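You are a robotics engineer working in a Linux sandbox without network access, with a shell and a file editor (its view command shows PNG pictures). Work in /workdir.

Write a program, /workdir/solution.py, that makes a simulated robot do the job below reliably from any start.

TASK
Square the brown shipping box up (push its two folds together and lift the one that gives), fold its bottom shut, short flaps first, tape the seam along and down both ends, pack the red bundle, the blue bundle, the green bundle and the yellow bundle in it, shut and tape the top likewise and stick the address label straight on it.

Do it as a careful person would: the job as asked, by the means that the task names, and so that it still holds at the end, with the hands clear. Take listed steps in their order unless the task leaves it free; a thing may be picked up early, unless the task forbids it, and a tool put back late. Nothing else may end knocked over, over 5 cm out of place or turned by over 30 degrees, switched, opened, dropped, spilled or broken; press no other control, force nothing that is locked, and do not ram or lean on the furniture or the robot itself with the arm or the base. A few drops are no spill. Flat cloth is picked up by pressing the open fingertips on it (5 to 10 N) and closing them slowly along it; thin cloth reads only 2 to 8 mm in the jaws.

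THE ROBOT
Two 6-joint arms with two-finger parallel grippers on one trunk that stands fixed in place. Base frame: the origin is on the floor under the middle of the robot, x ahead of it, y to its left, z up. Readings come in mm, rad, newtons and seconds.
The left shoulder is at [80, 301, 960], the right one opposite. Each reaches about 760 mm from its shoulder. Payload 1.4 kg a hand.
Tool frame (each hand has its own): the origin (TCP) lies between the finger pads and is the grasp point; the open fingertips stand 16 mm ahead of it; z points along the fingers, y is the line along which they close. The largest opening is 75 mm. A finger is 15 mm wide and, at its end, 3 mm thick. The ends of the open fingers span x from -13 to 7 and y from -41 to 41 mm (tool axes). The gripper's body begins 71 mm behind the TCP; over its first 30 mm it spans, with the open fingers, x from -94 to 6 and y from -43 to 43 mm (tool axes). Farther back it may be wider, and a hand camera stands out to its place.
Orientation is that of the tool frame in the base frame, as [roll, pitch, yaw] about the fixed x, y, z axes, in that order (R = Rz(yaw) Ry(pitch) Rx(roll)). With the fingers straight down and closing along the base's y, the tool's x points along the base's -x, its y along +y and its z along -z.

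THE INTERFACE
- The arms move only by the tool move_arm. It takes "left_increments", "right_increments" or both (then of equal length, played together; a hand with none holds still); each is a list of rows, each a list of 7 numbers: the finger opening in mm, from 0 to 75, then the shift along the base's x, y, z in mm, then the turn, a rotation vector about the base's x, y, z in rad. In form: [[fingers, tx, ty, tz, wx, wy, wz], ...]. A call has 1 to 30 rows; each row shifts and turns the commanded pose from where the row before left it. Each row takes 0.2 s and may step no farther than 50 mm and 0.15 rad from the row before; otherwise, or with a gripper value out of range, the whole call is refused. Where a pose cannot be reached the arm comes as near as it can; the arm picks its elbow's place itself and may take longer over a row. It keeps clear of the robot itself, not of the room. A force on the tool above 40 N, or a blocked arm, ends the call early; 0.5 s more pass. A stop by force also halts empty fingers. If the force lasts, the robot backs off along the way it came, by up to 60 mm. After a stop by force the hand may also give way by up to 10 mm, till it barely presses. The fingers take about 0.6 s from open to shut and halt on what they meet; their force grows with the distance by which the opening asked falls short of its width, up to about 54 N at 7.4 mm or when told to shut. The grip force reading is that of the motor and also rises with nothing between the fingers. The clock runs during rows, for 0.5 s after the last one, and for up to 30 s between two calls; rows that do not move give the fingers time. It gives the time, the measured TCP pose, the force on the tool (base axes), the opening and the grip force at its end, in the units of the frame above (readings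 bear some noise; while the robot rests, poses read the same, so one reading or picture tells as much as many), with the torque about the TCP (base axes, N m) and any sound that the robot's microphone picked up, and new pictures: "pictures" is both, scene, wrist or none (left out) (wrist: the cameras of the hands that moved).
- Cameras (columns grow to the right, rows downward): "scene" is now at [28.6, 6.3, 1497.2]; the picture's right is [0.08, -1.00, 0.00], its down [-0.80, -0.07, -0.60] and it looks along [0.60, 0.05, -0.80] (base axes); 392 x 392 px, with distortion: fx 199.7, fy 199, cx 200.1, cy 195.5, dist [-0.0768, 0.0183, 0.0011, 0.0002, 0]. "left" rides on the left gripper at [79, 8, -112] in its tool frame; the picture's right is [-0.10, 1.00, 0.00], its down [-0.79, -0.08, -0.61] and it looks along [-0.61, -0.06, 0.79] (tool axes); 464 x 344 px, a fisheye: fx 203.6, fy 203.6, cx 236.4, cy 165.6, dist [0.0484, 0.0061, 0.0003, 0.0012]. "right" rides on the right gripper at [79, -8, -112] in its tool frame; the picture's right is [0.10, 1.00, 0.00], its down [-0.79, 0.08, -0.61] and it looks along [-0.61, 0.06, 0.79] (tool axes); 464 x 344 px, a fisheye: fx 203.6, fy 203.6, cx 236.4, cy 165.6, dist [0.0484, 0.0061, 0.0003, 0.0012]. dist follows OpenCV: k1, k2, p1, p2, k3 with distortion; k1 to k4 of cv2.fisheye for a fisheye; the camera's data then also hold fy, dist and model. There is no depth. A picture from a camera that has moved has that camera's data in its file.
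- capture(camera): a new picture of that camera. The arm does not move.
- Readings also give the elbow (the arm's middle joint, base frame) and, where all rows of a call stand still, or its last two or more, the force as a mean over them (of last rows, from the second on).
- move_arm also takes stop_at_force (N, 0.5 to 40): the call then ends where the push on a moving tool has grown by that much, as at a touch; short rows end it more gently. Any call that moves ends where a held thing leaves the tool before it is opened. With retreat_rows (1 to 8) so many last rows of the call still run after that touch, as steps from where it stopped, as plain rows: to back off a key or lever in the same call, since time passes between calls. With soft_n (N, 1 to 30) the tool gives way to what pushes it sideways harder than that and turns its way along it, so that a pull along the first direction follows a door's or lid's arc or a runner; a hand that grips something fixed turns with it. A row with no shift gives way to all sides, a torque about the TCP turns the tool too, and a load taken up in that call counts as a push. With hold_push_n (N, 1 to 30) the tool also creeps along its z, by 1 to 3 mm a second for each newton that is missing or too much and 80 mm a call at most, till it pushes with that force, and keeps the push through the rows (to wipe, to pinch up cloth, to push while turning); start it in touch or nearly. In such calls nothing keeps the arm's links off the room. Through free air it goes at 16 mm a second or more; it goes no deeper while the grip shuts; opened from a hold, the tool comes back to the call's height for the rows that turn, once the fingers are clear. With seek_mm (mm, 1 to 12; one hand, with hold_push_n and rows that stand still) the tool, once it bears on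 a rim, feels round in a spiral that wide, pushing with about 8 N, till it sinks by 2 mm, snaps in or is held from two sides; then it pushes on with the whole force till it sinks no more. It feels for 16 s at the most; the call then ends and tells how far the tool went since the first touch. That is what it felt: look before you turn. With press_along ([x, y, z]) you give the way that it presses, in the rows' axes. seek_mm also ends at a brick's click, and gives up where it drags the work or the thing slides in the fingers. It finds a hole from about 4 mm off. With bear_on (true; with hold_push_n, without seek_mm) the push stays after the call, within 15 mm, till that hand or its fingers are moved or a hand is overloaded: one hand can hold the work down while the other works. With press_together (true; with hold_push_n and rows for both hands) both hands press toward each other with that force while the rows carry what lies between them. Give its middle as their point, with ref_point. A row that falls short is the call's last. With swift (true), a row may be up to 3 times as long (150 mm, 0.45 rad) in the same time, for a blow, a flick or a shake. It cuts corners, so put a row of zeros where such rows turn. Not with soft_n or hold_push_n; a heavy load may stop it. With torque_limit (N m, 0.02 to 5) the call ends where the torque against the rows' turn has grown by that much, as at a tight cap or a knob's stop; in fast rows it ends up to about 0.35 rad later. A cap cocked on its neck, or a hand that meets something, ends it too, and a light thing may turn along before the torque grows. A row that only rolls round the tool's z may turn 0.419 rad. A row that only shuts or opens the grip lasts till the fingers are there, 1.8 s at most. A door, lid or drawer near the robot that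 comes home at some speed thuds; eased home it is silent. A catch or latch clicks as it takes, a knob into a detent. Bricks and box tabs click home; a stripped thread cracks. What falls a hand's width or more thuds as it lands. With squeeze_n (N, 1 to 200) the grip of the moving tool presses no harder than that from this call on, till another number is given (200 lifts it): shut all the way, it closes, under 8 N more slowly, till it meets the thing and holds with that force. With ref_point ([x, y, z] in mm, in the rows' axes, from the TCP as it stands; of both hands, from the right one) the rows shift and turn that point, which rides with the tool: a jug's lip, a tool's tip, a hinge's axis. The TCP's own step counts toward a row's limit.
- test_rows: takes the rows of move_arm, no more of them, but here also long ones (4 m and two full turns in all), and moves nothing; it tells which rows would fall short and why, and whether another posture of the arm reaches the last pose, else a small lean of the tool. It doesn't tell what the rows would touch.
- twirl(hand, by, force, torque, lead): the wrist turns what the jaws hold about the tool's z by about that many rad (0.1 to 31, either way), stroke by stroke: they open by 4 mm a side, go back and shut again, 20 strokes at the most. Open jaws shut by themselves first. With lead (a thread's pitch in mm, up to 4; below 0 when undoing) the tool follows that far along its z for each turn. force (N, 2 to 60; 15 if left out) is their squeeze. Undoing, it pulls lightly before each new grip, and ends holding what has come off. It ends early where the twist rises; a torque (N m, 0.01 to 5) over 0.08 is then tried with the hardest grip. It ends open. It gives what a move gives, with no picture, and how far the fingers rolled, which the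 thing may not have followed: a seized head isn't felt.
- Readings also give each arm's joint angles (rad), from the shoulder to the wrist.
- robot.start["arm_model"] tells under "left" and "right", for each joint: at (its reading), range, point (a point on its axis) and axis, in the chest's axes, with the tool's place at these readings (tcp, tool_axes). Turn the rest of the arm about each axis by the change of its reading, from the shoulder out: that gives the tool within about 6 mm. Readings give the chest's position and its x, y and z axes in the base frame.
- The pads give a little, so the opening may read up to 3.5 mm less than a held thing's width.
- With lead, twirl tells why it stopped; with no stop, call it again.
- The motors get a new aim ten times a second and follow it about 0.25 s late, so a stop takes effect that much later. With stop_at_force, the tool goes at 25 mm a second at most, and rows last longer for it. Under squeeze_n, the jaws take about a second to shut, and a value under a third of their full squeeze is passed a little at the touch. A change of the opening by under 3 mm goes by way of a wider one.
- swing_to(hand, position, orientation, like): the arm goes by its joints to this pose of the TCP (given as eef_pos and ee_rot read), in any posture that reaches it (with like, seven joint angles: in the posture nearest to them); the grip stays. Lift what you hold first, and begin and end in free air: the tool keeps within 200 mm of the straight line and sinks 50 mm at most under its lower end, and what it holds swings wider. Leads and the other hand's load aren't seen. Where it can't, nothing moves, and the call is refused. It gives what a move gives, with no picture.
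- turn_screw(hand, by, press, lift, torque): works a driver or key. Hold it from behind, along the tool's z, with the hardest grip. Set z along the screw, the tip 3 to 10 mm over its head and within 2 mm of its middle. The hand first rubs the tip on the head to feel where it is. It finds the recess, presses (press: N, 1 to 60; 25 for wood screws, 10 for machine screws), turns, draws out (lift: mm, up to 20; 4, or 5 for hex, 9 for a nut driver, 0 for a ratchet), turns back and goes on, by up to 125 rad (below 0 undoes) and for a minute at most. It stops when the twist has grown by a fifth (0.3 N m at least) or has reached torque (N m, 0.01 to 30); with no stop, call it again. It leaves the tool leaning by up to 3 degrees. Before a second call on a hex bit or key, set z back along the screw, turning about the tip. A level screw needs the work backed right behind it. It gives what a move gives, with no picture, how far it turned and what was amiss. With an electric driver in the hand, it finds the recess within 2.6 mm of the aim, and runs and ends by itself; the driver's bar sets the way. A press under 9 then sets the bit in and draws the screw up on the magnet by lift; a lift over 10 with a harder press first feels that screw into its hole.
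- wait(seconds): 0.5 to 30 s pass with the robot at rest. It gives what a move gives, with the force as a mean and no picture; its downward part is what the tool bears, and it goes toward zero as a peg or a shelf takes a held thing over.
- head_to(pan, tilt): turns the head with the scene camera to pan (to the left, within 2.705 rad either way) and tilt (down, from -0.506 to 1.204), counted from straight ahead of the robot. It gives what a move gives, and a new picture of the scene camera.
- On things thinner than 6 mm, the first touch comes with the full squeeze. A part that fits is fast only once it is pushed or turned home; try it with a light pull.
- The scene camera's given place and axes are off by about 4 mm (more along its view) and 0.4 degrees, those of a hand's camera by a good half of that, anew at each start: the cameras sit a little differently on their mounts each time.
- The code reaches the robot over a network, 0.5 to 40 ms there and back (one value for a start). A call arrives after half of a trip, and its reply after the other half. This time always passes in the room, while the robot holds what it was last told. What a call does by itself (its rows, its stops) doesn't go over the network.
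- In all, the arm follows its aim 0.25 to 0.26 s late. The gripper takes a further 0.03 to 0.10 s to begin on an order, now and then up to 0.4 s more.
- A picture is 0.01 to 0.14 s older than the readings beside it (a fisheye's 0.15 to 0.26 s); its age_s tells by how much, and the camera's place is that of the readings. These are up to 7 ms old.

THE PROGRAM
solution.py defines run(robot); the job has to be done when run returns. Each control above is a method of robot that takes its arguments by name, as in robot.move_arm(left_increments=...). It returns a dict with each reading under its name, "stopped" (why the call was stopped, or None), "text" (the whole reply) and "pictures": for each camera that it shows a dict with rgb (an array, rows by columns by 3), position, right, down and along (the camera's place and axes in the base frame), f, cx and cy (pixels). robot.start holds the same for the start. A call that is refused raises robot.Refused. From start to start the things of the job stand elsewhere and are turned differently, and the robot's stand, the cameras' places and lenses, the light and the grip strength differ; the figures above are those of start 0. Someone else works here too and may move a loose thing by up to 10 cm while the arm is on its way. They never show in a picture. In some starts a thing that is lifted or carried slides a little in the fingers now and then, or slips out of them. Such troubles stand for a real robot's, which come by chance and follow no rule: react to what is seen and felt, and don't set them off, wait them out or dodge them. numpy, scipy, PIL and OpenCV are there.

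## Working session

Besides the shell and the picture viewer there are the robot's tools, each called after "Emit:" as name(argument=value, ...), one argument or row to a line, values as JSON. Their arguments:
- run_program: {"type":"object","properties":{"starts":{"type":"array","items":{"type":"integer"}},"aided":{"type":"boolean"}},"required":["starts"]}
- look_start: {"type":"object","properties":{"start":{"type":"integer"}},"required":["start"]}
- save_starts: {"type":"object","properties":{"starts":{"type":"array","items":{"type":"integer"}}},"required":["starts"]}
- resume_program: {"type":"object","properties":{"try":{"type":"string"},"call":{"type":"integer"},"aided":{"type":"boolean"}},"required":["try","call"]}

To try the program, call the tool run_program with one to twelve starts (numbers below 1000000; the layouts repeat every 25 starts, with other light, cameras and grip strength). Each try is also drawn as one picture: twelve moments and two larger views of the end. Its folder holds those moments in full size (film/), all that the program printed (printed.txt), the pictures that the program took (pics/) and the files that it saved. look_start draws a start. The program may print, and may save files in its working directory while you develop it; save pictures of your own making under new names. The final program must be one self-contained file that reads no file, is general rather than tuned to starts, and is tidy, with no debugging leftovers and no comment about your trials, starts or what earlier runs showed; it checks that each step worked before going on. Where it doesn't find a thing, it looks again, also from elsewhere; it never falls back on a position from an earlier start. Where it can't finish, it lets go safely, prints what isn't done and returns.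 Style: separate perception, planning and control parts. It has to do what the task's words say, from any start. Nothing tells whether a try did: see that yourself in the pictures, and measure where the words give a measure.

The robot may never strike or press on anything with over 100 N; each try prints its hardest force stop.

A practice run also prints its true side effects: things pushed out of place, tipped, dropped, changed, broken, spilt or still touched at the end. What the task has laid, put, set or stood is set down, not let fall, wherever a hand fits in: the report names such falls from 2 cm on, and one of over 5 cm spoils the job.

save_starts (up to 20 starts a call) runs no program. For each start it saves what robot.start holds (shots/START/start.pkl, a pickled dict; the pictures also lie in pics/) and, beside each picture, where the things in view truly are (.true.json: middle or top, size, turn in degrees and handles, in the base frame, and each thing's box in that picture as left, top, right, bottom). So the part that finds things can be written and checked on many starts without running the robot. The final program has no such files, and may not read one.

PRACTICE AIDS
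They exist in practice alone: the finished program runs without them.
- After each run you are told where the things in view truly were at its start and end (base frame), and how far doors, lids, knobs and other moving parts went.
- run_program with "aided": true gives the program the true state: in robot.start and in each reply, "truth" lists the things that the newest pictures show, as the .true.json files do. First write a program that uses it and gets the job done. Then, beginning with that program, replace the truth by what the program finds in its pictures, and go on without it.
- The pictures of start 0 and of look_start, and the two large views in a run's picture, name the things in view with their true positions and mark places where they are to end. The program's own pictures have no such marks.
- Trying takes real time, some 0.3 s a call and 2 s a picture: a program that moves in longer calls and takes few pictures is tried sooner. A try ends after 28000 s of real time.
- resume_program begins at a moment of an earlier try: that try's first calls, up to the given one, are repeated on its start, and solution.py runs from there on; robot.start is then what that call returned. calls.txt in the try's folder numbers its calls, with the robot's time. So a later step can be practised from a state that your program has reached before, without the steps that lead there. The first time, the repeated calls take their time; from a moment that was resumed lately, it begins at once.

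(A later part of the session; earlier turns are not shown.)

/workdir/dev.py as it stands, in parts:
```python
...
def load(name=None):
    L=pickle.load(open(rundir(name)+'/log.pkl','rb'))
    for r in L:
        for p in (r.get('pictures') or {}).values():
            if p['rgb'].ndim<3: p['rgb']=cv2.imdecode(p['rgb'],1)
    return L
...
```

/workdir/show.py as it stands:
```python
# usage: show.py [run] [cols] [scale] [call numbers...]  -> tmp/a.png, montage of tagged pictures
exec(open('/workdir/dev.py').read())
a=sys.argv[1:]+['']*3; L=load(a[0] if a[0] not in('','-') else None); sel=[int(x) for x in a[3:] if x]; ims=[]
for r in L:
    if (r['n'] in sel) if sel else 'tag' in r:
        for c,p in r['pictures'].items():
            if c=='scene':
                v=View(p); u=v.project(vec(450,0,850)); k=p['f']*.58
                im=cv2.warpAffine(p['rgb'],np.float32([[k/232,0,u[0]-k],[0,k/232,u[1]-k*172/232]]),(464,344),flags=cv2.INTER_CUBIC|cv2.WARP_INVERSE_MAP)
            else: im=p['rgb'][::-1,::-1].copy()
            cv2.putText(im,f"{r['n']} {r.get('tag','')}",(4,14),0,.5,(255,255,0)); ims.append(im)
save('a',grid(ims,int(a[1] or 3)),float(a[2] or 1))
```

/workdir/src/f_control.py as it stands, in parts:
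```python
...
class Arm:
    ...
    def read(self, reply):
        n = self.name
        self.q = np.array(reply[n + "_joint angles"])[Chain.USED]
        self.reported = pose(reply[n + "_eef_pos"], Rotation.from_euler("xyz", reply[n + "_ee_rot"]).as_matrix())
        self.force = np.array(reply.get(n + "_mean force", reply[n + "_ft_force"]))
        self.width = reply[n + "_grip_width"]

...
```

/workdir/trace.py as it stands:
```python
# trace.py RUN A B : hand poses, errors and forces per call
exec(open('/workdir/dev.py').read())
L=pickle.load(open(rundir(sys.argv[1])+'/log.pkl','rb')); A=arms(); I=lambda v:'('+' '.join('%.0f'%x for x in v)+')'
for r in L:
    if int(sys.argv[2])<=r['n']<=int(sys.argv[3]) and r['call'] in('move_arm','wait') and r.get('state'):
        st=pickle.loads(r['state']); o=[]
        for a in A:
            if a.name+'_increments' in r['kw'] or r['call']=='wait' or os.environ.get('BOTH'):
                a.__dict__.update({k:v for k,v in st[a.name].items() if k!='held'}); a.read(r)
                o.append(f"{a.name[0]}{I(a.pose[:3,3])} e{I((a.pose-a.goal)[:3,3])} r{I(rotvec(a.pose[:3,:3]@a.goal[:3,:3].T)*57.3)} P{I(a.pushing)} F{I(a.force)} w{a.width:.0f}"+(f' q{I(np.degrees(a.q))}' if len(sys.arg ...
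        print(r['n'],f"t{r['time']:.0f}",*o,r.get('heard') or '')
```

```bash
cd /workdir; python3 trace.py 053_start0 411 431; python3 flapsat.py 053_start0 405 438 b; python3 - <<'E'
import pickle
L=pickle.load(open('runs/053_start0/log.pkl','rb'))
print([(r['n'],r['call'][:4],*r['pictures']) for r in L if r['n']>=409])
E
```

```text
414 t657 l(330 133 964) e(2 2 0) r(0 0 -0) P(0 0 0) F(3 -1 1) w70 
416 t658 l(333 142 964) e(1 1 0) r(0 0 1) P(0 0 0) F(3 -2 2) w70 
417 t660 l(333 142 905) e(0 1 1) r(0 -0 -0) P(0 0 0) F(-0 0 1) w70 
418 t662 l(334 142 904) e(1 1 0) r(0 -0 0) P(0 0 0) F(-1 0 2) w3 
419 t663 l(334 142 904) e(1 1 0) r(0 -0 0) P(0 0 0) F(-2 0 3) w3 
420 t667 l(432 145 904) e(2 -2 -0) r(-1 -0 1) P(0 0 0) F(-4 1 -1) w3 
421 t669 l(432 146 904) e(2 -1 -0) r(-0 -0 -0) P(0 0 0) F(-3 1 -1) w70 
422 t670 l(426 144 963) e(10 -2 6) r(-1 -2 -0) P(0 0 0) F(-1 1 -1) w70 
424 t675 l(424 196 896) e(-2 2 -2) r(-0 1 -0) P(0 0 0) F(3 2 -0) w0 r(421 -163 896) e(-2 -0 -2) r(-1 0 -0) P(0 0 0) F(0 1 1) w0 
426 t676 l(425 196 896) e(0 2 -2) r(-0 0 0) P(0 0 0) F(4 3 -1) w0 r(422 -162 898) e(1 1 -1) r(-0 -1 0) P(0 0 0) F(2 0 0) w0 
427 t677 l(425 195 898) e(0 1 -1) r(-0 -0 0) P(0 0 0) F(3 2 -1) w0 
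428 t683 l(508 165 900) e(0 0 0) r(0 0 0) P(0 0 0) F(-8 19 30) w0 r(415 -118 873) e(0 0 0) r(0 0 0) P(0 0 0) F(-10 -22 24) w0 
429 t684 l(516 166 904) e(8 1 4) r(-0 -2 0) P(0 0 0) F(1 2 2) w14 r(412 -120 873) e(-4 -2 1) r(-0 1 -0) P(0 0 0) F(-2 -3 4) w14 
430 t686 l(501 213 912) e(-7 -6 -15) r(-1 2 -1) P(0 0 0) F(0 0 -1) w14 r(419 -117 927) e(4 1 -6) r(0 -0 -0) P(0 0 0) F(1 0 -2) w14 
410 left [-1.4, -1.3, 6.0, -0.2] shear [87.7] [445.5  81.  792.5] (-27.0, 90) model [438.  81.] -25 [('red', [50, 41, 24]), ('blu', [45, -30, 24]), ('gre', [57, 43, 58]), ('yel', [59, -31, 58])]
411 scene [-1.4, -1.3, 6.0, -0.2] shear [87.7] [445.5  81.  792.5] (-27.0, 90) model [438.  81.] -25 [('red', [50, 41, 24]), ('blu', [45, -30, 24]), ('gre', [57, 43, 58]), ('yel', [59, -31, 58])]
412 scene [-1.4, -1.3, 6.0, -0.2] shear [87.7] [445.5  81.  792.5] (-27.0, 90) model [439.  79.] -24 [('red', [49, 42, 24]), ('blu', [42, -29, 24]), ('gre', [56, 43, 58]), ('yel', [56, -31, 58])]
413 scene [-1.4, -1.3, 6.0, -0.2] shear [87.7] [445.5  81.  792.5] (-27.0, 90) model [440.  80.] -24 [('red', [49, 40, 24]), ('blu', [42, -30, 24]), ('gre', [56, 41, 58]), ('yel', [56, -32, 58])]
415 scene [-1.4, -1.3, 6.0, -0.2] shear [87.7] [445.5  81.  792.5] (-27.0, 90) model [441.  85.] -27 [('red', [48, 38, 24]), ('blu', [45, -33, 24]), ('gre', [55, 40, 58]), ('yel', [59, -33, 58])]
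423 scene [-1.4, -0.8, 6.0, -0.2] shear [87.8] [441.5  18.  792.5] (-86.0, 90) model [438.  17.] -86 [('red', [41, 43, 24]), ('blu', [38, -28, 24]), ('gre', [48, 45, 58]), ('yel', [52, -29, 58])]
425 scene [-1.4, -0.8, 6.0, -0.2] shear [87.8] [441.5  18.  792.5] (-86.0, 90) model [437.  16.] -86 [('red', [40, 45, 24]), ('blu', [38, -26, 24]), ('gre', [48, 46, 58]), ('yel', [52, -27, 58])]
434 scene [None, None, None, None] shear [] (71.0, 90) model [491.  14.] -109 [('red', [44, 45, 24]), ('blu', [42, -26, 24]), ('gre', [52, 45, 58]), ('yel', [56, -27, 58])]
435 scene [None, None, None, None] shear [] (71.0, 90) model [492.  14.] -108 [('red', [45, 43, 24]), ('blu', [41, -28, 24]), ('gre', [53, 43, 58]), ('yel', [56, -29, 58])]
437 scene [None, None, None, None] shear [] (71.0, 90) model [491.  12.] -108 [('red', [42, 43, 24]), ('blu', [40, -27, 24]), ('gre', [51, 44, 58]), ('yel', [54, -29, 58])]
438 scene [None, None, None, None] shear [] (71.0, 90) model [492.  13.] -109 [('red', [43, 44, 24]), ('blu', [41, -27, 24]), ('gre', [51, 44, 58]), ('yel', [55, -28, 58])]
[(409, 'move'), (410, 'capt', 'left'), (411, 'capt', 'scene'), (412, 'capt', 'scene'), (413, 'capt', 'scene'), (414, 'move'), (415, 'capt', 'scene'), (416, 'move'), (417, 'move'), (418, 'move'), (419, 'move'), (420, 'move'), (421, 'move'), (422, 'move'), (423, 'capt', 'scene'), (424, 'move'), (425, 'capt', 'scene'), (426, 'move'), (427, 'move'), (428, 'move'), (429, 'move'), (430, 'move'), (431, 'swin'), (432, 'swin'), (433, 'move'), (434, 'capt', 'scene'), (435, 'capt', 'scene'), (436, 'move'), (437, 'capt', 'scene'), (438, 'capt', 'scene')]
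```

```bash
cd /workdir; python3 show.py 053_start0 2 1.3 410 423 425 434; python3 - <<'E'
import pickle
L=pickle.load(open('runs/053_start0/log.pkl','rb'))
for n in (425,434):
  for t in L[n]['truth']:
    if 'box' in t['name']: print(n,{k:v for k,v in t.items() if k not in('box','picture_box')})
E
ls runs/053_start0 runs/053_start0/film
```

```text
425 {'name': 'brown shipping box', 'centre': [355.0, 9.0, 793.0], 'size': [240.0, 101.0, 4.0], 'yaw': 94.0, 'tilt': 90, 'foot_top_z': [742.0, 843.0]}
425 {'name': 'brown shipping box right top flap', 'centre': [433.0, 140.0, 883.0], 'handles': [[433.0, 141.0, 917.0]], 'moves': 'turns', 'axis': [0.99, 0.1, 0.0], 'pivot': [433.0, 140.0, 839.0], 'now': -0.8, 'shut_open': [90.0, 0.0]}
425 {'name': 'brown shipping box left top flap', 'centre': [450.0, -104.0, 882.0], 'handles': [[450.0, -105.0, 917.0]], 'moves': 'turns', 'axis': [-0.99, -0.1, 0.0], 'pivot': [450.0, -103.0, 839.0], 'now': -1.4, 'shut_open': [90.0, 0.0]}
425 {'name': 'brown shipping box right wall', 'centre': [433.0, 140.0, 793.0], 'moves': 'turns', 'axis': [0.0, 0.0, -1.0], 'pivot': [349.0, 129.0, 793.0], 'now': 87.8, 'shut_open': [90.0, 0.0]}
425 {'name': 'brown shipping box left wall', 'centre': [450.0, -103.0, 793.0], 'moves': 'turns', 'axis': [0.0, 0.0, -1.0], 'pivot': [534.0, -93.0, 792.0], 'now': 87.8, 'shut_open': [90.0, 0.0]}
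425 {'name': 'brown shipping box right bottom flap', 'centre': [438.0, 97.0, 746.0], 'handles': [[414.0, 59.0, 745.0]], 'moves': 'turns', 'axis': [-0.99, -0.1, 0.0], 'pivot': [433.0, 140.0, 746.0], 'now': 89.7, 'shut_open': [90.0, 0.0]}
425 {'name': 'brown shipping box left bottom flap', 'centre': [445.0, -60.0, 746.0], 'handles': [[469.0, -23.0, 745.0]], 'moves': 'turns', 'axis': [0.99, 0.1, 0.0], 'pivot': [450.0, -103.0, 746.0], 'now': 89.7, 'shut_open': [90.0, 0.0]}
425 {'name': 'brown shipping box front top flap', 'centre': [355.0, 9.0, 887.0], 'handles': [[355.0, 9.0, 921.0]], 'moves': 'turns', 'axis': [-0.07, 1.0, 0.0], 'pivot': [355.0, 9.0, 843.0], 'now': -0.2, 'shut_open': [90.0, 0.0]}
425 {'name': 'brown shipping box back top flap', 'centre': [524.0, 27.0, 886.0], 'handles': [[520.0, 27.0, 921.0]], 'moves': 'turns', 'axis': [0.07, -1.0, 0.0], 'pivot': [528.0, 27.0, 843.0], 'now': 6.0, 'shut_open': [90.0, 0.0]}
425 {'name': 'brown shipping box back wall', 'centre': [528.0, 27.0, 792.0], 'moves': 'turns', 'axis': [0.0, 0.0, -1.0], 'pivot': [518.0, 147.0, 792.0], 'now': 92.2, 'shut_open': [90.0, 0.0]}
425 {'name': 'brown shipping box back bottom flap', 'centre': [485.0, 24.0, 742.0], 'handles': [[447.0, 61.0, 742.0]], 'moves': 'turns', 'axis': [-0.07, 1.0, 0.0], 'pivot': [528.0, 27.0, 742.0], 'now': 89.9, 'shut_open': [90.0, 0.0]}
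434 {'name': 'brown shipping box', 'centre': [411.0, 35.0, 792.0], 'size': [240.0, 101.0, 4.0], 'yaw': 71.0, 'tilt': 90, 'foot_top_z': [742.0, 843.0]}
runs/053_start0:
calls.txt
film
film.png
log.pkl
out.txt
pics
printed.txt
solution.py

runs/053_start0/film:
00_0s.png
01_203s.png
02_375s.png
03_459s.png
04_513s.png
05_550s.png
06_576s.png
07_624s.png
08_653s.png
09_657s.png
10_693s.png
11_695s.png
```

View /workdir/tmp/a.png

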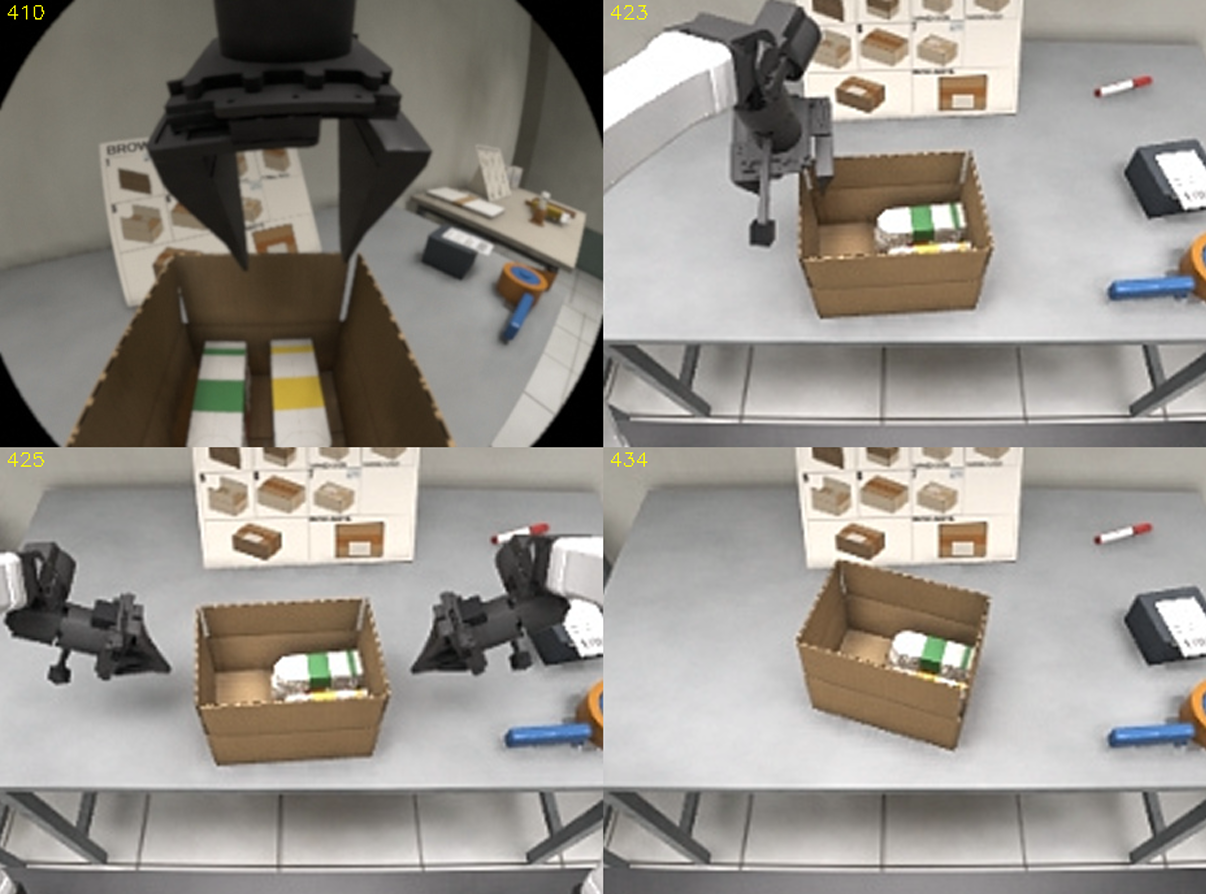

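```bash
cd /workdir; cat > legs.py <<'E'
# legs.py RUN..: true angles of the top flaps whenever they change
exec(open('/workdir/dev.py').read())
import glob
for pat in sys.argv[1:]:
  for d in sorted(glob.glob('runs/'+pat+'*')):
    L=pickle.load(open(d+'/log.pkl','rb')); now={}; last=None; o=[]
    import re
    st=re.findall(r'== (\d+).*\[(\d+)\]',open(d+'/out.txt').read())
    for r in L:
        for t in r.get('truth') or []:
            if 'top flap' in t['name']: now[t['name'].split()[3]]=round(t['now'])
        v=tuple(now.get(k,0) for k in('front','back','left','right'))
        if last is None or max(abs(a-b) for a,b in zip(v,last))>1:
            last=v; s=[a for a,b in st if int(b)<r['n']][-1:]; o.append(f"{r['n']}s{''.join(s)}:{','.join(map(str,v))}")
    print(d[5:],'end',L[-1]['n'],st[-1:],*o[1:])
E
python3 legs.py 045 047 048 050 051 052 053; cat runs/054*/out.txt | cut -c1-150
```

```text
045_start0 end 279 [('9', '270')] 201s6:-1,3,0,0 235s8:0,1,0,0 278s9:0,1,0,2
047_start0 end 382 [('9', '324')] 198s5:1,2,0,0 251s6:-1,3,0,0 290s8:0,1,0,0 364s9:0,0,0,73 365s9:0,0,0,78 366s9:0,0,0,115 368s9:0,0,0,110 369s9:0,0,0,63
047_start10 end 319 [('9', '265')] 160s5:2,1,0,0 186s6:0,3,0,0 231s8:0,1,0,0
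048_start10 end 427 [('12', '387')] 161s5:1,3,1,0 226s7:0,1,1,0 356s10:0,1,0,-2 357s10:0,1,0,1 382s11:0,1,0,5 385s11:0,1,0,1 397s12:0,1,0,-2 399s12:0,1,0,0 410s12:0,0,105,105 412s12:0,0,104,92 413s12:0,0,97,62 414s12:0,0,62,62 425s12:0,0,105,105 427s12:0,0,104,92
048_start7 end 479 [('14', '467')] 166s4:2,0,0,0 204s6:0,3,0,0 248s7:0,1,0,0 439s12:0,0,105,150 440s12:0,0,105,152 441s12:0,0,102,89 450s12:0,58,101,89 451s12:0,58,86,89 452s12:0,35,83,89 453s12:0,30,81,89 464s13:8,34,83,89 465s13:4,76,88,89 466s13:1,42,85,89 468s14:1,30,85,89
050_start10 end 246 []
051_start10 end 227 []
052_start10 end 487 [('11', '458')] 136s4:0,2,0,0 137s4:2,1,0,0 144s4:-1,2,0,0 145s4:4,2,0,0 153s4:6,2,0,0 154s4:7,0,0,0 156s4:0,2,0,0 397s9:0,1,0,34 400s9:0,1,0,17 451s10:0,1,0,33 452s10:0,1,0,36 453s10:0,1,0,56 455s10:0,1,0,58 456s10:0,1,0,30
052_start5 end 580 [('12', '479')] 157s4:-1,2,0,0 158s4:2,1,0,0 166s4:-1,2,0,0 167s4:4,2,0,0 177s4:6,1,0,0 179s4:0,2,0,0 222s5:-2,3,0,0 233s5:0,3,0,0 289s6:0,0,0,1 316s7:0,0,0,-1 446s11:0,0,105,146 447s11:0,0,105,148 448s11:0,0,102,87 457s11:-8,59,101,88 458s11:-9,59,88,88 466s11:-6,59,88,88 467s11:0,60,88,88 468s11:8,39,86,87 469s11:7,35,86,87 470s11:6,33,85,87 475s11:6,48,87,87 476s11:6,88,90,90 478s11:1,50,87,87 480s12:1,43,87,87 491s12:1,48,87,87 492s12:1,45,87,87 505s12:1,52,87,88 509s12:1,50,87,87 530s12:0,90,90,90 542s12:0,52,87,88 570s12:0,90,90,90
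052_start7 end 490 [('12', '471')] 182s4:5,0,1,0 188s4:0,0,1,0 189s4:2,0,1,0 198s4:5,0,1,0 201s4:0,2,1,0 244s5:-2,1,1,0 274s6:0,1,1,0 423s11:0,1,1,-2 438s11:0,1,105,148 440s11:0,0,103,88 449s11:0,60,102,89 450s11:0,60,87,89 458s11:3,60,87,89 459s11:7,39,87,89 460s11:5,36,87,88 461s11:5,34,87,88 467s11:6,50,87,89 468s11:5,87,89,90 469s11:6,89,90,90 470s11:2,49,86,89 472s12:1,40,86,89
053_start0 end 438 [('11', '411')] 150s4:-3,18,0,0 154s4:-1,8,0,0 187s5:-2,10,0,0 195s5:-2,7,0,0 196s5:0,7,0,0 380s9:0,6,-2,-1 428s11:0,6,2,2
053_start2 end 365 [('7', '298')] 167s4:0,2,0,0 189s4:-2,16,0,0 193s4:1,6,0,0 223s5:-2,6,0,0 225s5:-2,9,0,0 233s5:-2,6,0,0 234s5:0,6,0,0
053_start3 end 103 [('3', '81')]
053_start4 end 209 [('4', '116')] 149s4:-2,1,0,0 151s4:-1,4,0,0 178s4:-2,7,0,0 180s4:-1,4,0,0
053_start6 end 229 [('4', '140')] 150s4:0,2,1,0 174s4:-2,1,1,0 176s4:-1,4,1,0
053_start8 end 508 [('7', '369')] 140s4:0,2,0,0 160s4:1,0,0,0 163s4:-5,18,0,0 167s4:0,7,0,0 189s5:-2,7,0,0 198s5:-4,7,0,0 200s5:-4,10,0,0 208s5:-4,8,0,0 216s5:-1,7,0,0 331s6:0,5,0,0
start l [-12.  29. 178.] F[ 1.  1. 17.] r [ -7. -93. 238.] F[-1. -4. -2.] kb90.3 kt0.8 fb1.0 ft1.2 lb90.3 lt0.6 lw87.7 rb90.3 [  4.   3. 136.] 90
3 l [-12.  29. 178.] F[ 2.  1. 17.] r [ -3. -94. 239.] F[-3. -2. -2.] kb90.3 kt0.8 fb1.0 ft1.2 lb90.3 lt0.6 lw87.7 rb90.3 [  4.   3. 136.] 90
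6 l [-12.  29. 178.] F[ 2.  1. 17.] r [ -4. -92. 238.] F[-3. -4. -1.] kb90.3 kt0.9 fb1.6 ft1.0 lb90.3 lt0.6 lw87.7 rb90.3 [  4.   3. 136.] 90
9 l [-11.  29. 178.] F[ 2.  1. 18.] r [ -4. -90. 238.] F[-2. -4. -1.] kb90.3 kt1.5 fb2.3 ft0.4 lb90.3 lt0.6 lw87.7 rb90.3 [  3.   4. 136.] 90
12 l [-11.  29. 178.] F[ 2.  1. 17.] r [ -3. -88. 238.] F[-3. -5. -1.] kb90.3 kt2.4 fb3.3 ft-0.5 lb90.3 lt0.6 lw87.7 rb90.3 [  4.   6. 136.] 90
15 l [-11.  29. 178.] F[ 2.  1. 17.] r [ -3. -84. 237.] F[-3. -5. -1.] kb90.3 kt3.9 fb4.4 ft-2.0 lb90.3 lt0.6 lw87.7 rb90.3 [  4.   8. 136.] 90
18 l [-12.  29. 177.] F[ 2.  1. 17.] r [ -3. -82. 237.] F[-3. -6.  0.] kb90.3 kt4.8 fb5.0 ft-2.9 lb90.3 lt0.6 lw87.7 rb90.3 [  4.  10. 136.] 90
21 l [-12.  29. 177.] F[ 1.  1. 17.] r [ -3. -78. 236.] F[-3. -6. -0.] kb90.3 kt6.9 fb5.8 ft-3.9 lb90.3 lt0.6 lw87.7 rb90.3 [  4.  13. 136.] 90
24 l [-12.  29. 177.] F[ 1.  1. 16.] r [ -3. -76. 237.] F[-2. -6. -0.] kb90.3 kt7.7 fb5.9 ft-4.0 lb90.3 lt0.6 lw87.8 rb90.3 [  4.  14. 136.] 90
27 l [-12.  30. 177.] F[ 1.  1. 16.] r [ -3. -72. 236.] F[-3. -6.  0.] kb90.3 kt10.0 fb6.4 ft-4.3 lb90.3 lt0.6 lw87.8 rb90.3 [  4.  18. 136.] 90
back l [-12.  30. 178.] F[ 1. -0. 16.] r [  -3. -107.  237.] F[2. 3. 1.] kb90.3 kt7.7 fb1.4 ft-2.0 lb90.3 lt0.6 lw87.8 rb90.3 [  4.  14. 136.] 90
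END call 194 real 24 cpu 1
```

```bash
cd /workdir
python3 trace.py 053_start8 188 208;  python3 trace.py 053_start8 243 256; python3 trace.py 053_start8 296 310; python3 trace.py 053_start0 174 194
```

```text
188 t305 l(375 82 1017) e(-1 -1 1) r(-0 0 -0) P(0 0 0) F(3 -2 1) w75 
189 t309 l(370 77 942) e(-5 -5 -4) r(-1 2 -2) P(0 0 -17) F(0 -0 16) w75 
193 t312 r(613 -28 1075) e(-2 -2 -3) r(-0 1 -1) P(0 0 0) F(-1 -0 -4) w22 
194 t313 r(613 -27 1075) e(-2 -2 -3) r(-0 1 -1) P(0 0 0) F(-2 -1 -4) w22 
195 t314 r(614 -26 1075) e(-1 -1 -3) r(-0 1 -0) P(0 0 0) F(-8 -2 -6) w22 
196 t317 r(594 -11 1076) e(-0 3 -3) r(0 1 0) P(-6 3 0) F(7 -2 -2) w22 rip
197 t320 r(596 -14 1105) e(2 -0 -3) r(-0 1 -1) P(0 0 0) F(3 1 -2) w22 rip
198 t325 r(470 43 1104) e(-5 1 -14) r(-1 3 0) P(0 0 -6) F(1 0 0) w22 rip
199 t328 r(431 61 1104) e(2 -2 -13) r(-1 2 -1) P(0 0 -6) F(1 0 0) w22 
200 t331 l(382 215 983) e(5 -0 2) r(0 -1 1) P(0 0 0) F(-2 -0 -2) w75 
201 t333 l(483 118 971) e(3 1 -3) r(1 -0 1) P(0 0 0) F(-5 0 -2) w45 
202 t336 l(481 117 938) e(1 0 -7) r(1 0 -0) P(0 0 -17) F(2 1 17) w45 
203 t343 r(256 143 1084) e(1 -3 -11) r(-2 1 -1) P(0 0 -6) F(0 -1 -1) w22 snap
204 t347 r(198 174 1064) e(-3 2 1) r(0 0 0) P(0 0 0) F(-0 -0 -3) w22 
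205 t350 r(219 163 1061) e(5 -2 -2) r(-1 -1 -1) P(6 -3 0) F(-3 2 -3) w22 rip
206 t353 r(213 166 1017) e(-1 1 0) r(-0 -0 -0) P(0 0 0) F(-1 -1 -2) w22 rip
207 t357 r(159 43 1067) e(-0 2 2) r(0 0 -0) P(0 0 0) F(1 1 -3) w22 snap
208 t359 l(481 113 941) e(1 -4 -3) r(-1 0 -0) P(0 0 0) F(-2 0 1) w59 r(159 42 1065) e(-0 1 -1) r(-0 0 -1) P(0 0 0) F(-0 0 -3) w22 
243 t423 r(623 -32 1075) e(-0 -3 -4) r(-1 1 -1) P(0 0 0) F(0 0 -3) w22 
244 t425 r(623 -32 1076) e(-0 -3 -4) r(-0 1 -1) P(0 0 0) F(-3 -1 -4) w22 
245 t426 r(622 -30 1077) e(-1 -1 -2) r(-0 1 -0) P(0 0 0) F(-1 -1 -5) w22 
246 t428 r(601 -14 1078) e(-1 4 -1) r(0 1 0) P(-6 3 0) F(8 -2 -2) w22 rip
247 t431 r(603 -17 1111) e(1 1 2) r(-0 0 -1) P(0 0 0) F(3 0 -1) w22 rip
248 t436 r(479 40 1104) e(-3 1 -14) r(-1 2 -0) P(0 0 -6) F(1 -0 -0) w22 rip
249 t439 r(438 58 1105) e(1 -3 -13) r(-1 2 -1) P(0 0 -6) F(2 0 -0) w22 rip
250 t442 l(382 212 984) e(4 -2 3) r(0 -1 1) P(0 0 0) F(-2 -1 -2) w75 
251 t445 l(490 112 972) e(3 1 -3) r(0 -0 0) P(0 0 0) F(-6 1 -3) w45 
252 t448 l(487 113 938) e(1 2 -6) r(1 0 0) P(0 0 -17) F(-2 0 15) w45 
253 t455 r(262 140 1085) e(-0 -4 -11) r(-2 1 -1) P(0 0 -6) F(0 -2 -2) w22 rip, rip, rip
254 t459 r(206 169 1065) e(-3 0 1) r(0 0 -0) P(0 0 0) F(1 -0 -3) w22 snap
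255 t461 r(226 160 1061) e(5 -3 -2) r(-1 -1 -1) P(6 -3 0) F(-4 4 -2) w22 rip
256 t464 r(221 163 1017) e(-1 -0 -0) r(-0 0 -0) P(0 0 0) F(-0 0 -3) w22 rip
296 t544 r(602 -14 1080) e(-1 2 -5) r(0 1 0) P(-6 3 0) F(8 -1 -2) w22 rip
297 t547 r(604 -17 1111) e(1 -1 -4) r(-0 0 -1) P(0 0 0) F(1 -0 -3) w22 rip
298 t552 r(480 43 1108) e(-2 -1 -14) r(-1 3 -0) P(0 0 -6) F(-0 -0 0) w22 rip
299 t555 r(439 61 1109) e(2 -4 -13) r(-1 2 -1) P(0 0 -6) F(1 -0 -1) w22 rip
300 t558 l(391 210 983) e(4 -0 1) r(0 -1 1) P(0 0 0) F(-3 -1 -2) w75 
301 t560 l(490 113 975) e(3 1 0) r(1 0 1) P(0 0 0) F(-5 0 -1) w45 
302 t564 l(487 112 937) e(0 1 -7) r(1 0 0) P(0 0 -17) F(0 0 16) w45 
303 t570 r(263 149 1087) e(-0 -3 -12) r(-2 1 -1) P(0 0 -6) F(0 -2 -2) w22 rip, rip, rip, rip
304 t574 r(207 179 1068) e(-3 2 1) r(0 1 -0) P(0 0 0) F(-0 1 -2) w22 rip
305 t577 r(227 169 1063) e(4 -2 -4) r(-1 -1 -1) P(6 -3 0) F(-4 2 -4) w22 rip
306 t580 r(222 171 1021) e(-0 -1 0) r(-0 -0 -1) P(0 0 0) F(-0 0 -3) w22 rip
307 t584 r(165 49 1071) e(-1 2 1) r(0 0 -0) P(0 0 0) F(1 2 -3) w22 snap
308 t586 l(494 150 1000) e(7 -2 -4) r(0 -1 0) P(0 0 0) F(-3 -1 -2) w45 
309 t591 l(201 559 1002) e(1 -1 2) r(-0 -0 -0) P(0 0 0) F(2 3 2) w45 
310 t607 r(442 -392 929) e(-1 0 -1) r(-1 0 0) P(0 0 0) F(-0 0 -4) w22 
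174 t281 l(381 85 1015) e(2 1 -1) r(-0 -0 0) P(0 0 0) F(4 -1 2) w75 
175 t282 l(380 84 1016) e(1 -0 0) r(-0 -0 0) P(0 0 0) F(3 -1 2) w75 
176 t285 l(371 83 940) e(-8 -0 -6) r(0 2 0) P(0 0 -17) F(-1 -0 17) w74 
180 t288 r(621 -17 1074) e(1 -1 -4) r(-0 1 -0) P(0 0 0) F(2 1 -3) w22 
181 t289 r(621 -17 1074) e(1 -1 -5) r(-0 1 -0) P(0 0 0) F(3 0 -3) w22 
182 t290 r(618 -18 1070) e(-1 -2 -8) r(-0 1 -0) P(0 0 0) F(3 1 -4) w22 
183 t293 r(594 -3 1077) e(-4 2 -1) r(0 1 1) P(-6 3 0) F(6 -2 -1) w22 rip
184 t296 r(596 -7 1112) e(-2 -2 3) r(-0 0 -0) P(0 0 0) F(-4 -1 -4) w22 rip
185 t301 r(476 48 1106) e(-2 -1 -12) r(-1 2 0) P(0 0 -6) F(1 -1 0) w22 rip
186 t304 r(433 68 1107) e(0 -2 -11) r(-1 2 -0) P(0 0 -6) F(2 0 -0) w22 rip
187 t307 l(384 216 983) e(5 0 2) r(-0 -1 1) P(0 0 0) F(-3 -1 -2) w75 
188 t310 l(486 128 975) e(3 3 1) r(0 -0 1) P(0 0 0) F(-5 0 -1) w45 
189 t313 l(482 128 936) e(-0 3 -8) r(1 1 0) P(0 0 -17) F(-2 0 14) w45 
190 t320 r(256 148 1088) e(-1 -2 -7) r(-1 1 0) P(0 0 -6) F(1 -1 -0) w22 rip, rip, rip, rip
191 t324 r(198 175 1064) e(-5 1 1) r(0 1 0) P(0 0 0) F(-1 0 -3) w22 rip
192 t326 r(219 166 1061) e(4 -3 -2) r(-1 -1 -1) P(6 -3 0) F(-5 2 -2) w22 rip
193 t329 r(214 169 1019) e(-1 0 2) r(0 -0 -0) P(0 0 0) F(1 -1 -3) w22 rip
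194 t333 r(163 45 1066) e(0 1 1) r(0 0 -0) P(0 0 0) F(0 1 -3) w22 snap
```

```bash
cd /workdir; sed -n '/== 2/,$p' runs/053_start3/out.txt | grep -v "File\|^    " | cut -c1-170; python3 trace.py 053_start3 82 100; sed -n '/== 2/,/== 4/p' runs/052_start7/out.txt | cut -c1-170; ls runs/053_start3/film
```

```text
== 2 squaring the box up [61] t=98
[62] see1 box [442   0] -3 moved0 err[ -5  -8 -12] 
[64] see1 box [442   1] -2 moved1 err[ -5  -7 -11] 
[73] shear 40 lw42
[80] shear 88 lw89 tilt0
[81] t=138.6 2: kbf=0 ktf=0 kw=91 box[459.0, 101.0, 742.0] yaw-88.0 tilt0 lbf=0 ltf=0 lw=89 rbf=-0 rw=89
== 3 standing the box bottom up [81] t=139
[84] see1 box [459  96] 1 moved2  tilt0
[86] see1 box [458  96] 1 moved2 err[-1 -4 -1] lw89 tilt0
Trying again: the box didn't turn with the hands.
[100] see1 box [471   8] 6 moved4  tilt0
Trying again: there is no room or reach to turn the box.
[103] see1 box [471   9] 6 moved2  tilt0
Traceback (most recent call last):
<run_path>.NoRoom: there is no room or reach to turn the box
END call 103 real 255 cpu 24
82 t142 l(201 562 1002) e(1 2 2) r(-0 -0 -0) P(0 0 0) F(2 3 3) w0 r(198 -563 1002) e(-3 -3 2) r(-0 -0 -0) P(0 0 0) F(-3 3 -3) w75 
85 t150 l(418 264 825) e(1 -1 -2) r(1 0 0) P(0 0 0) F(0 2 1) w20 r(425 -75 828) e(2 -0 -0) r(0 0 -0) P(0 0 0) F(-2 -0 3) w20 
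87 t152 l(418 265 827) e(2 -0 -1) r(0 -0 0) P(0 0 0) F(1 0 1) w20 r(425 -74 830) e(3 1 2) r(0 -0 -0) P(0 0 0) F(1 0 2) w20 
88 t153 l(415 264 827) e(-1 -1 -1) r(-0 0 -0) P(0 0 0) F(1 -0 1) w20 r(424 -74 830) e(2 1 2) r(0 -0 -0) P(0 0 0) F(0 -1 2) w20 
89 t154 r(421 -75 826) e(-1 0 -2) r(0 0 -0) P(0 0 0) F(1 0 2) w20 
90 t155 l(414 236 828) e(-2 1 1) r(-0 0 -1) P(0 0 0) F(-1 2 2) w20 r(418 -45 827) e(-3 -0 -1) r(-0 -0 0) P(0 0 0) F(-2 -1 2) w20 
91 t157 l(414 233 829) e(-2 -2 1) r(-0 0 -1) P(0 -7 0) F(0 6 2) w20 r(417 -42 828) e(-4 3 0) r(0 -0 1) P(-0 7 0) F(-1 -7 3) w20 
92 t162 l(410 156 919) e(-2 -7 3) r(-1 -0 -1) P(1 -7 0) F(-1 4 1) w20 r(456 -105 921) e(-4 9 3) r(1 0 1) P(-1 7 -0) F(-0 -2 1) w20 
93 t163 l(411 162 917) e(-1 -1 2) r(-1 0 -0) P(0 0 0) F(-0 -0 1) w20 r(460 -115 915) e(0 -2 -3) r(-0 0 -0) P(0 0 0) F(-1 -0 1) w20 
94 t165 l(410 193 921) e(3 1 5) r(-1 -0 0) P(0 0 0) F(-4 -2 -0) w20 r(468 -143 918) e(2 -0 1) r(0 -0 -0) P(0 0 0) F(-6 1 -0) w20 
96 t166 l(408 193 921) e(1 0 5) r(-1 -0 -0) P(0 0 0) F(-2 -2 1) w34 r(467 -144 919) e(2 -1 1) r(0 -1 0) P(0 0 0) F(-5 1 0) w34 
97 t168 l(407 193 979) e(1 0 3) r(-0 -1 -0) P(0 0 0) F(-0 0 -1) w34 r(470 -143 976) e(4 -1 -2) r(0 -2 0) P(0 0 0) F(-0 0 -2) w34 
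98 t171 l(200 558 1004) e(0 -2 4) r(0 -0 1) P(0 0 0) F(-0 -1 -2) w34 r(198 -562 999) e(-2 -2 -1) r(0 0 -1) P(0 0 0) F(3 -5 3) w34 
== 2 squaring the box up [89] t=128
[90] see1 box [436 -15] -0 moved0 err[-6  1  0]  tilt0
[92] see1 box [435 -14] -0 moved1 err[-7  2  0]  tilt0
[101] shear 8  tilt16
  [103] STOP stopped in row 16 (right hand): the arm was blocked (hand on something outside); the commanded pose is now the measured one
  [103] ! stops so far: 1
  [103] ! stopped in row 16 (right hand): the arm was blocked (hand on something outside); the commanded pose is now the measured one
Trying again: the robot stopped a move (stopped in row 16 (right hand): the arm was blocked (hand on something outside); the commanded pose is now the measured one).
  [104] ! stops so far: 1
  [105] ! stops so far: 1
  [106] ! stops so far: 1
  [107] ! stops so far: 1
  [108] ! stops so far: 1
[109] see1 box [433 -11] -0 moved25  tilt0
  [110] ! stops so far: 1
[111] see1 box [433 -13] -1 moved2 err[-10   2  -2]  tilt0
  [112] ! stops so far: 1
  [113] ! stops so far: 1
  [114] ! stops so far: 1
  [115] ! stops so far: 1
  [116] ! stops so far: 1
  [117] ! stops so far: 1
  [118] ! stops so far: 1
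  [119] ! stops so far: 1
  [120] ! stops so far: 1
[121] shear 40 lw41 tilt0
  [122] ! stops so far: 1
  [123] ! stops so far: 1
  [124] ! stops so far: 1
  [125] ! stops so far: 1
  [126] ! stops so far: 1
  [127] ! stops so far: 1
[128] shear 88 lw89 tilt0
[129] t=201.9 2: kbf=0 kw=91 box[450.0, 70.0, 742.0] yaw-85.0 tilt0 lbf=0 ltf=1 lw=89 rbf=-0 rtf=-0 rw=89
== 3 standing the box bottom up [129] t=202
  [130] ! stops so far: 1
[132] see1 box [447  69] 4 moved1  tilt0
  [133] ! stops so far: 1
[134] see1 box [447  70] 4 moved2 err[-3  1 -1] lw89 tilt0
  [135] ! stops so far: 1
  [136] ! stops so far: 1
  [137] ! stops so far: 1
  [138] ! stops so far: 1
  [139] ! stops so far: 1
  [140] ! stops so far: 1
  [141] ! stops so far: 1
  [142] ! stops so far: 1
Trying again: the box didn't turn with the hands.
  [144] ! stops so far: 1
  [145] ! stops so far: 1
  [146] ! stops so far: 1
[148] see1 box [470  17] 9 moved3  tilt0
  [149] ! stops so far: 1
[150] see1 box [469  17] 9 moved1 err[-4  1  0] lw89 tilt0
  [151] ! stops so far: 1
  [152] ! stops so far: 1
  [153] ! stops so far: 1
  [154] ! stops so far: 1
  [155] ! stops so far: 1
  [156] ! stops so far: 1
  [157] ! stops so far: 1
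[159] t=253.6 3: kbf=0 kw=94 box[370.0, 14.0, 876.0] yaw-78.0 tilt90 fbf=0 ftf=1 lbf=0 ltf=1 lw=86 rbf=-0 rw=86
== 4 folding the bottom shut [159] t=254
00_0s.png
01_23s.png
02_43s.png
03_50s.png
04_72s.png
05_83s.png
06_98s.png
07_116s.png
08_139s.png
09_150s.png
10_171s.png
11_174s.png
```

```bash
cd /workdir; cp -r src bak/src_054; head -20 src/a_geom.py; cat src/c3_eyes.py; cat fake.py | head -80; cat fk.sh
```

```text
"""Square up a shipping box, shut and tape its bottom, pack four bundles, shut and tape its top, label it."""
import math
from contextlib import suppress
from functools import cached_property, lru_cache
from itertools import product

import cv2
import numpy as np
from scipy.optimize import least_squares
from scipy.spatial.distance import cdist
from scipy.spatial.transform import Rotation

# ============================================================================
# Geometry
# ============================================================================
EX, EY, EZ = np.eye(3)
rad = math.radians
deg = math.degrees


# ============================================================================
# Perception: keeping the scene up to date
# ============================================================================
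class Eyes:
    """Finds the things in views and notes them in the scene."""
    # where on the table a thing is sought: height of its frame, middle and half size of the region, turns
    REGIONS = {"box": ((260, 0, 0), (400, 520), range(-45, 46, 5)),
               "gun": ((300, -300, 29), (380, 420), range(0, 360, 10)),
               "feeder": ((280, -380, 75), (340, 340), range(-60, 61, 10)),
               **{colour: ((300, 230, 17), (340, 460), range(0, 360, 15)) for colour in BUNDLES}}
    SURE = {"box": 0.7, "gun": 0.45, "feeder": 0.6, **{colour: 0.42 for colour in BUNDLES}}

    def __init__(self, scene):
        self.scene = scene

    def survey(self, view):
        """Find the furniture, in a view that the arms keep out of."""
        self.scene.places.update(table=find_table(view), leaflet=find_leaflet(view))

    def find(self, name, views):
        """Fit a thing where it is thought to be, else search for it. Gives the sighting, if there is one."""
        scene = self.scene
        parts, others = scene.parts(name), scene.blocks(name, "table")
        middle, half, turns = self.REGIONS[name]
        around, expected = scene.places["table"] @ pose(middle), None
        if scene.knows(name):
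            expected = Sighting(views, lambda: parts, scene.frame(name), others)
            if name == "box":
                around, half = scene.frame(name), (380, 380)
        sightings = [expected] if expected else []
        confirmed = expected and expected.worth > self.SURE[name] + 0.12 and (
            name == "box" or expected.shown > 0.6 and gap(expected.place, scene.frame(name))[0] < 25)
        if not confirmed:
            guesses = [place for view in views for place in likely_places(view, parts, around, half, turns, others)]
            sightings += [Sighting(views, lambda: parts, guess, others) for guess in guesses]
        best = max(sightings, key=lambda s: s.worth * (0.5 + 0.5 * s.shown) + 0.08 * (s is expected))
        if best.worth < self.SURE[name] or (best is not expected and best.shown < 0.5):
            return None
        scene.put(name, best.place)
        return best

    def stance(self, views, guesses):
        """Which of some guessed boxes is there."""
        others = self.scene.blocks("box", "table")
        sightings = [Sighting(views, lambda: box.parts, box.foot, others) for box in guesses]
        best = int(np.argmax([s.worth for s in sightings]))
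        self.scene.box = guesses[best].changed(foot=sightings[best].place)
        return best

    @staticmethod
    def grasp(arm, views):
        """The tool's pose in the frame of what it holds, which may have slid between the pads."""
        pads = pose(R=rx(90))
        parts = [part.at(inv(pads)) for part in arm.held]
        sighting = Sighting(views, lambda: parts, arm.pose @ pads)
        return arm.grasp @ pads @ inv(sighting.place) @ arm.pose if sighting.worth > 0.4 else arm.grasp

    def packed(self, name, views, place):
        """Whether a bundle shows in the box, near the place."""
        sighting = Sighting(views, lambda: PARTS[name], place)
        local = inv(self.scene.box.foot) @ sighting.place
        if sighting.worth > 0.25 and (np.abs(local[:2, 3]) < (100, 70)).all():
            self.scene.packed[name] = local
        return name in self.scene.packed

    def tape(self, view):
        """Where tape shows over the seam: at points from the lid's far end to some way down the near wall."""
        box = self.scene.box
        seam = np.vstack([lattice(np.arange(110, -111, -10), [0], [0]), lattice([-box.LENGTH / 2], [0], (-14, -24, -34))])
        points = apply(box.foot @ box.lid, seam[:, None] + np.outer((-6, 6, -65, -50, 50, 65), EY))
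        strength = np.abs(chroma(view.sample(points, view.balanced)))
        return strength[:, :2].min(1) > 1.25 * np.median(strength[:, 2:], axis=1)

    @staticmethod
    def label(views, guess):
        """The label's frame, if it shows near the guess."""
        sighting = Sighting(views, lambda: [LABEL], guess)
        return sighting.place if sighting.worth > 0.5 else None

    def shear(self, views, guesses):
        """Fit the box with the angle between its walls left open, from the best of some guessed boxes."""
        def fit(box):
            return Sighting(views, lambda a: box.changed(shear=a).parts, box.foot, others, [box.shear], [4])

        others = self.scene.blocks("box", "table")
        best = max(map(fit, guesses), key=lambda s: s.worth)
        self.scene.box = guesses[0].changed(foot=best.place, shear=best.unknowns[0])
        return self.scene.box.shear


# planning check with an ideal robot and ideal eyes: fake.py LAYOUTS...
exec(open('/workdir/dev.py').read())
import time,traceback
class Fake:
    Refused=RuntimeError
    def __init__(f): s=f.start=start(0); f.r=dict(s); f.C=chains(); f.m={h:np.array(s[h+'_joint angles'])[Chain.USED] for h in HANDS}; f.t=0
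    def wait(f,seconds): f.t+=seconds; return f.r
    def head_to(f,**k): return f.r
    def move_arm(f,**k):
        for h,a in f.rig.arms.items():
            f.r[h+'_joint angles']=list(np.insert(a.aimed,2,0)); w=a.grip; S=f.rig.scene
            if w==0:
                n=a.thing or min(S.places,key=lambda n:gap(S.places[n],a.goal)[0])
                w=Handler.GRIPPED[n][0] if n in Handler.GRIPPED and (a.thing or gap(S.places[n],a.goal)[0]<70) else 2.6
            f.r[h+'_grip_width']=w
        f.t+=.5+.2*max(len(k.get(h+'_increments',[])) for h in HANDS); f.r.update(text='',stopped=None,heard='rip snap'); return f.r
def jitter(S,seed):
    R=np.random.default_rng(seed)
    for n in NAMES:
        old=S.frame(n)
        for _ in range(30):
            d=R.uniform(-1,1,3)*((45,45,90) if n in BUNDLES else (25,25,8)); S.put(n,nudged(old,*d))
            P=apply(S.frame(n),footprint(S.parts(n)))
            if clearance(P,0,S.blocks(n,'table'))>12 and (S.only('table')[0].distance(P*(1,1,0)+(0,0,735))<0).all() and np.hypot(*(S.frame(n)[:2,3]-(60,300 if n in BUNDLES else -300)))<700: break
        else: S.put(n,old)
def rich(x):
    if isinstance(x,dict):
        d={k:rich(v) for k,v in x.items() if k!='__class'}
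        if '__class' not in x: return d
        c=globals()[x['__class']]; o=c.__new__(c); o.__dict__.update(d); return o
    return type(x)(rich(v) for v in x) if isinstance(x,(list,tuple)) else x
def restore(job,run,call):
    L=[r for r in load(run) if r['n']<=call]; st=rich(pickle.loads(L[-1]['state']))
    for a in job.arms: a.__dict__.update(st[a.name])
    job.rig.head_mount=st['head']; job.scene.__dict__.update(st['scene']); job.__dict__.update(st['job']); return L
def go(i,seed=0,show=None,at=None):
    S=layout(i); f=Fake(); job=Job(f); f.rig=job.rig
    if seed: jitter(S,seed*100+i)
    job.scene.__dict__.update(S.__dict__); job.gun_home=S.places['gun']; sc=job.scene
    R=np.random.default_rng(i+seed*100)
    for a in job.arms: a.offsets=np.radians([.4,.4,.6,2.5,1,3])*R.normal(size=6); a.shift=R.normal(size=3)*(8,3,3)
    job.views=lambda *a,**k:[]; job.eyes.find=lambda n,v,*a,**k:sc.knows(n); log=[]
    def shear(v,g): sc.box=g[-1].raised(90) if g[-1].shear>60 else g[-1]; return sc.box.shear
    job.eyes.shear=shear; exec(open('/workdir/fake_eyes.py').read(),globals(),locals())
    for m in('pick','drag'):
        def w(n,*a,_f=getattr(job,m),_m=m,**k): r=_f(n,*a,**k); log.append(_m[0]+':'+n[:3]); return r
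        setattr(job,m,w)
    play=job.rig.play; warn={}
    def checked(tracks,*a,**k):
        st=[x for x in traceback.extract_stack() if 'src/' in x.filename]; n=max(map(len,tracks.values()))
        if st[-1].name!='travel':
            Q={a:np.array([tracks[a][min(i,len(tracks[a])-1)][0] if a in tracks else a.aimed for i in range(n)])[::-3] for a in job.arms}
            w={'apart':arms_apart(job.left,Q[job.left],job.right,Q[job.right]).min()}
            for a in tracks:
                p,r=a.outline(Q[a]); w[a.name[0]+'slack']=deg(a.chain.slack(Q[a]).min())-1; w[a.name[0]+'body']=arm_clearance(a,Q[a],[]).min()-5
                for nm in sc.places:
                    if nm!='table' and gap(sc.places[nm],a.goal)[0]>110: w[a.name[0]+nm]=clearance(p,r,sc.only(nm)).min()
            g=[x for x in st if 'src/g' in x.filename]; g=[x for x in g if 'g1' in x.filename][-1:]+g[-1:]
            for key,v in w.items():
                if v<0: key=f'{g[0].name}{g[0].lineno}.{g[1].name}:{key}'; warn[key]=min(warn.get(key,0),round(v))
        return play(tracks,*a,**k) if False else play(tracks,**k)
    job.rig.play=checked
    job.rig.view=lambda *a,**k:None
    job.park(*job.arms); t0=time.process_time(); res='ok'; ims=[topview(sc,f'{i}/{seed}')]
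    first,last=int(os.environ.get('FROM',1)),int(os.environ.get('TO',99)); ck=lambda k:f'/workdir/tmp/ck/{i}_{seed}_{k}.pkl'
    while first>1 and not os.path.exists(ck(first)): first-=1
    if first>1:
        A,s,j,f.r,f.t=pickle.load(open(ck(first),'rb')); sc.__dict__.update(s); job.__dict__.update(j)
        for a,d in zip(job.arms,A): a.__dict__.update(d)
    if at: restore(job,at[0],int(at[1])); first=int(at[2]); i=at[0]; f.move_arm()
    for k,(what,step,*args) in enumerate(job.steps()):
        if first<=k<=last:
            pickle.dump(([a.__dict__ for a in job.arms],sc.__dict__,{k:v for k,v in job.__dict__.items() if not callable(v) and k not in('rig','left','right','scene','eyes','plan','arms')},{k:v for k,v in f.r.items() if k!='pictures'},f.t),open(ck(k),'wb'))
            try: step(*args)
            except Trouble as e:
                res=f'FAIL {k} {what}: {e} @'+'<'.join(x.name+str(x.lineno) for x in traceback.extract_tb(e.__traceback__)[:0:-1] if 'src/g' in x.filename)+f' box{sc.box.foot[:2,3].round()} {sc.box.yaw:.0f}'
                if 'room or reach' in str(e) and os.environ.get('WHY'):
                    for opts in FAILED[-int(os.environ['WHY']):]:
                        rank=sorted(((min(min(s.reach(),s.room()) for s in sw),n) for n,(_,_,sw) in enumerate(opts[:300])),reverse=True)
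                        for v,n in rank[:2]:
# compact fake: only failures and unusual warnings
cd /workdir; python3 fake.py "$@" 2>&1 | sed "s/ [pd]:[a-z]*//g; s/'fold[0-9]*.fold:apart': -[1-4],\? \?//; s/'[a-z_0-9.]*:.slack': -1,\? \?//g" | grep -v "ok \({}\)\? t=" | tail -${T:-30}
```

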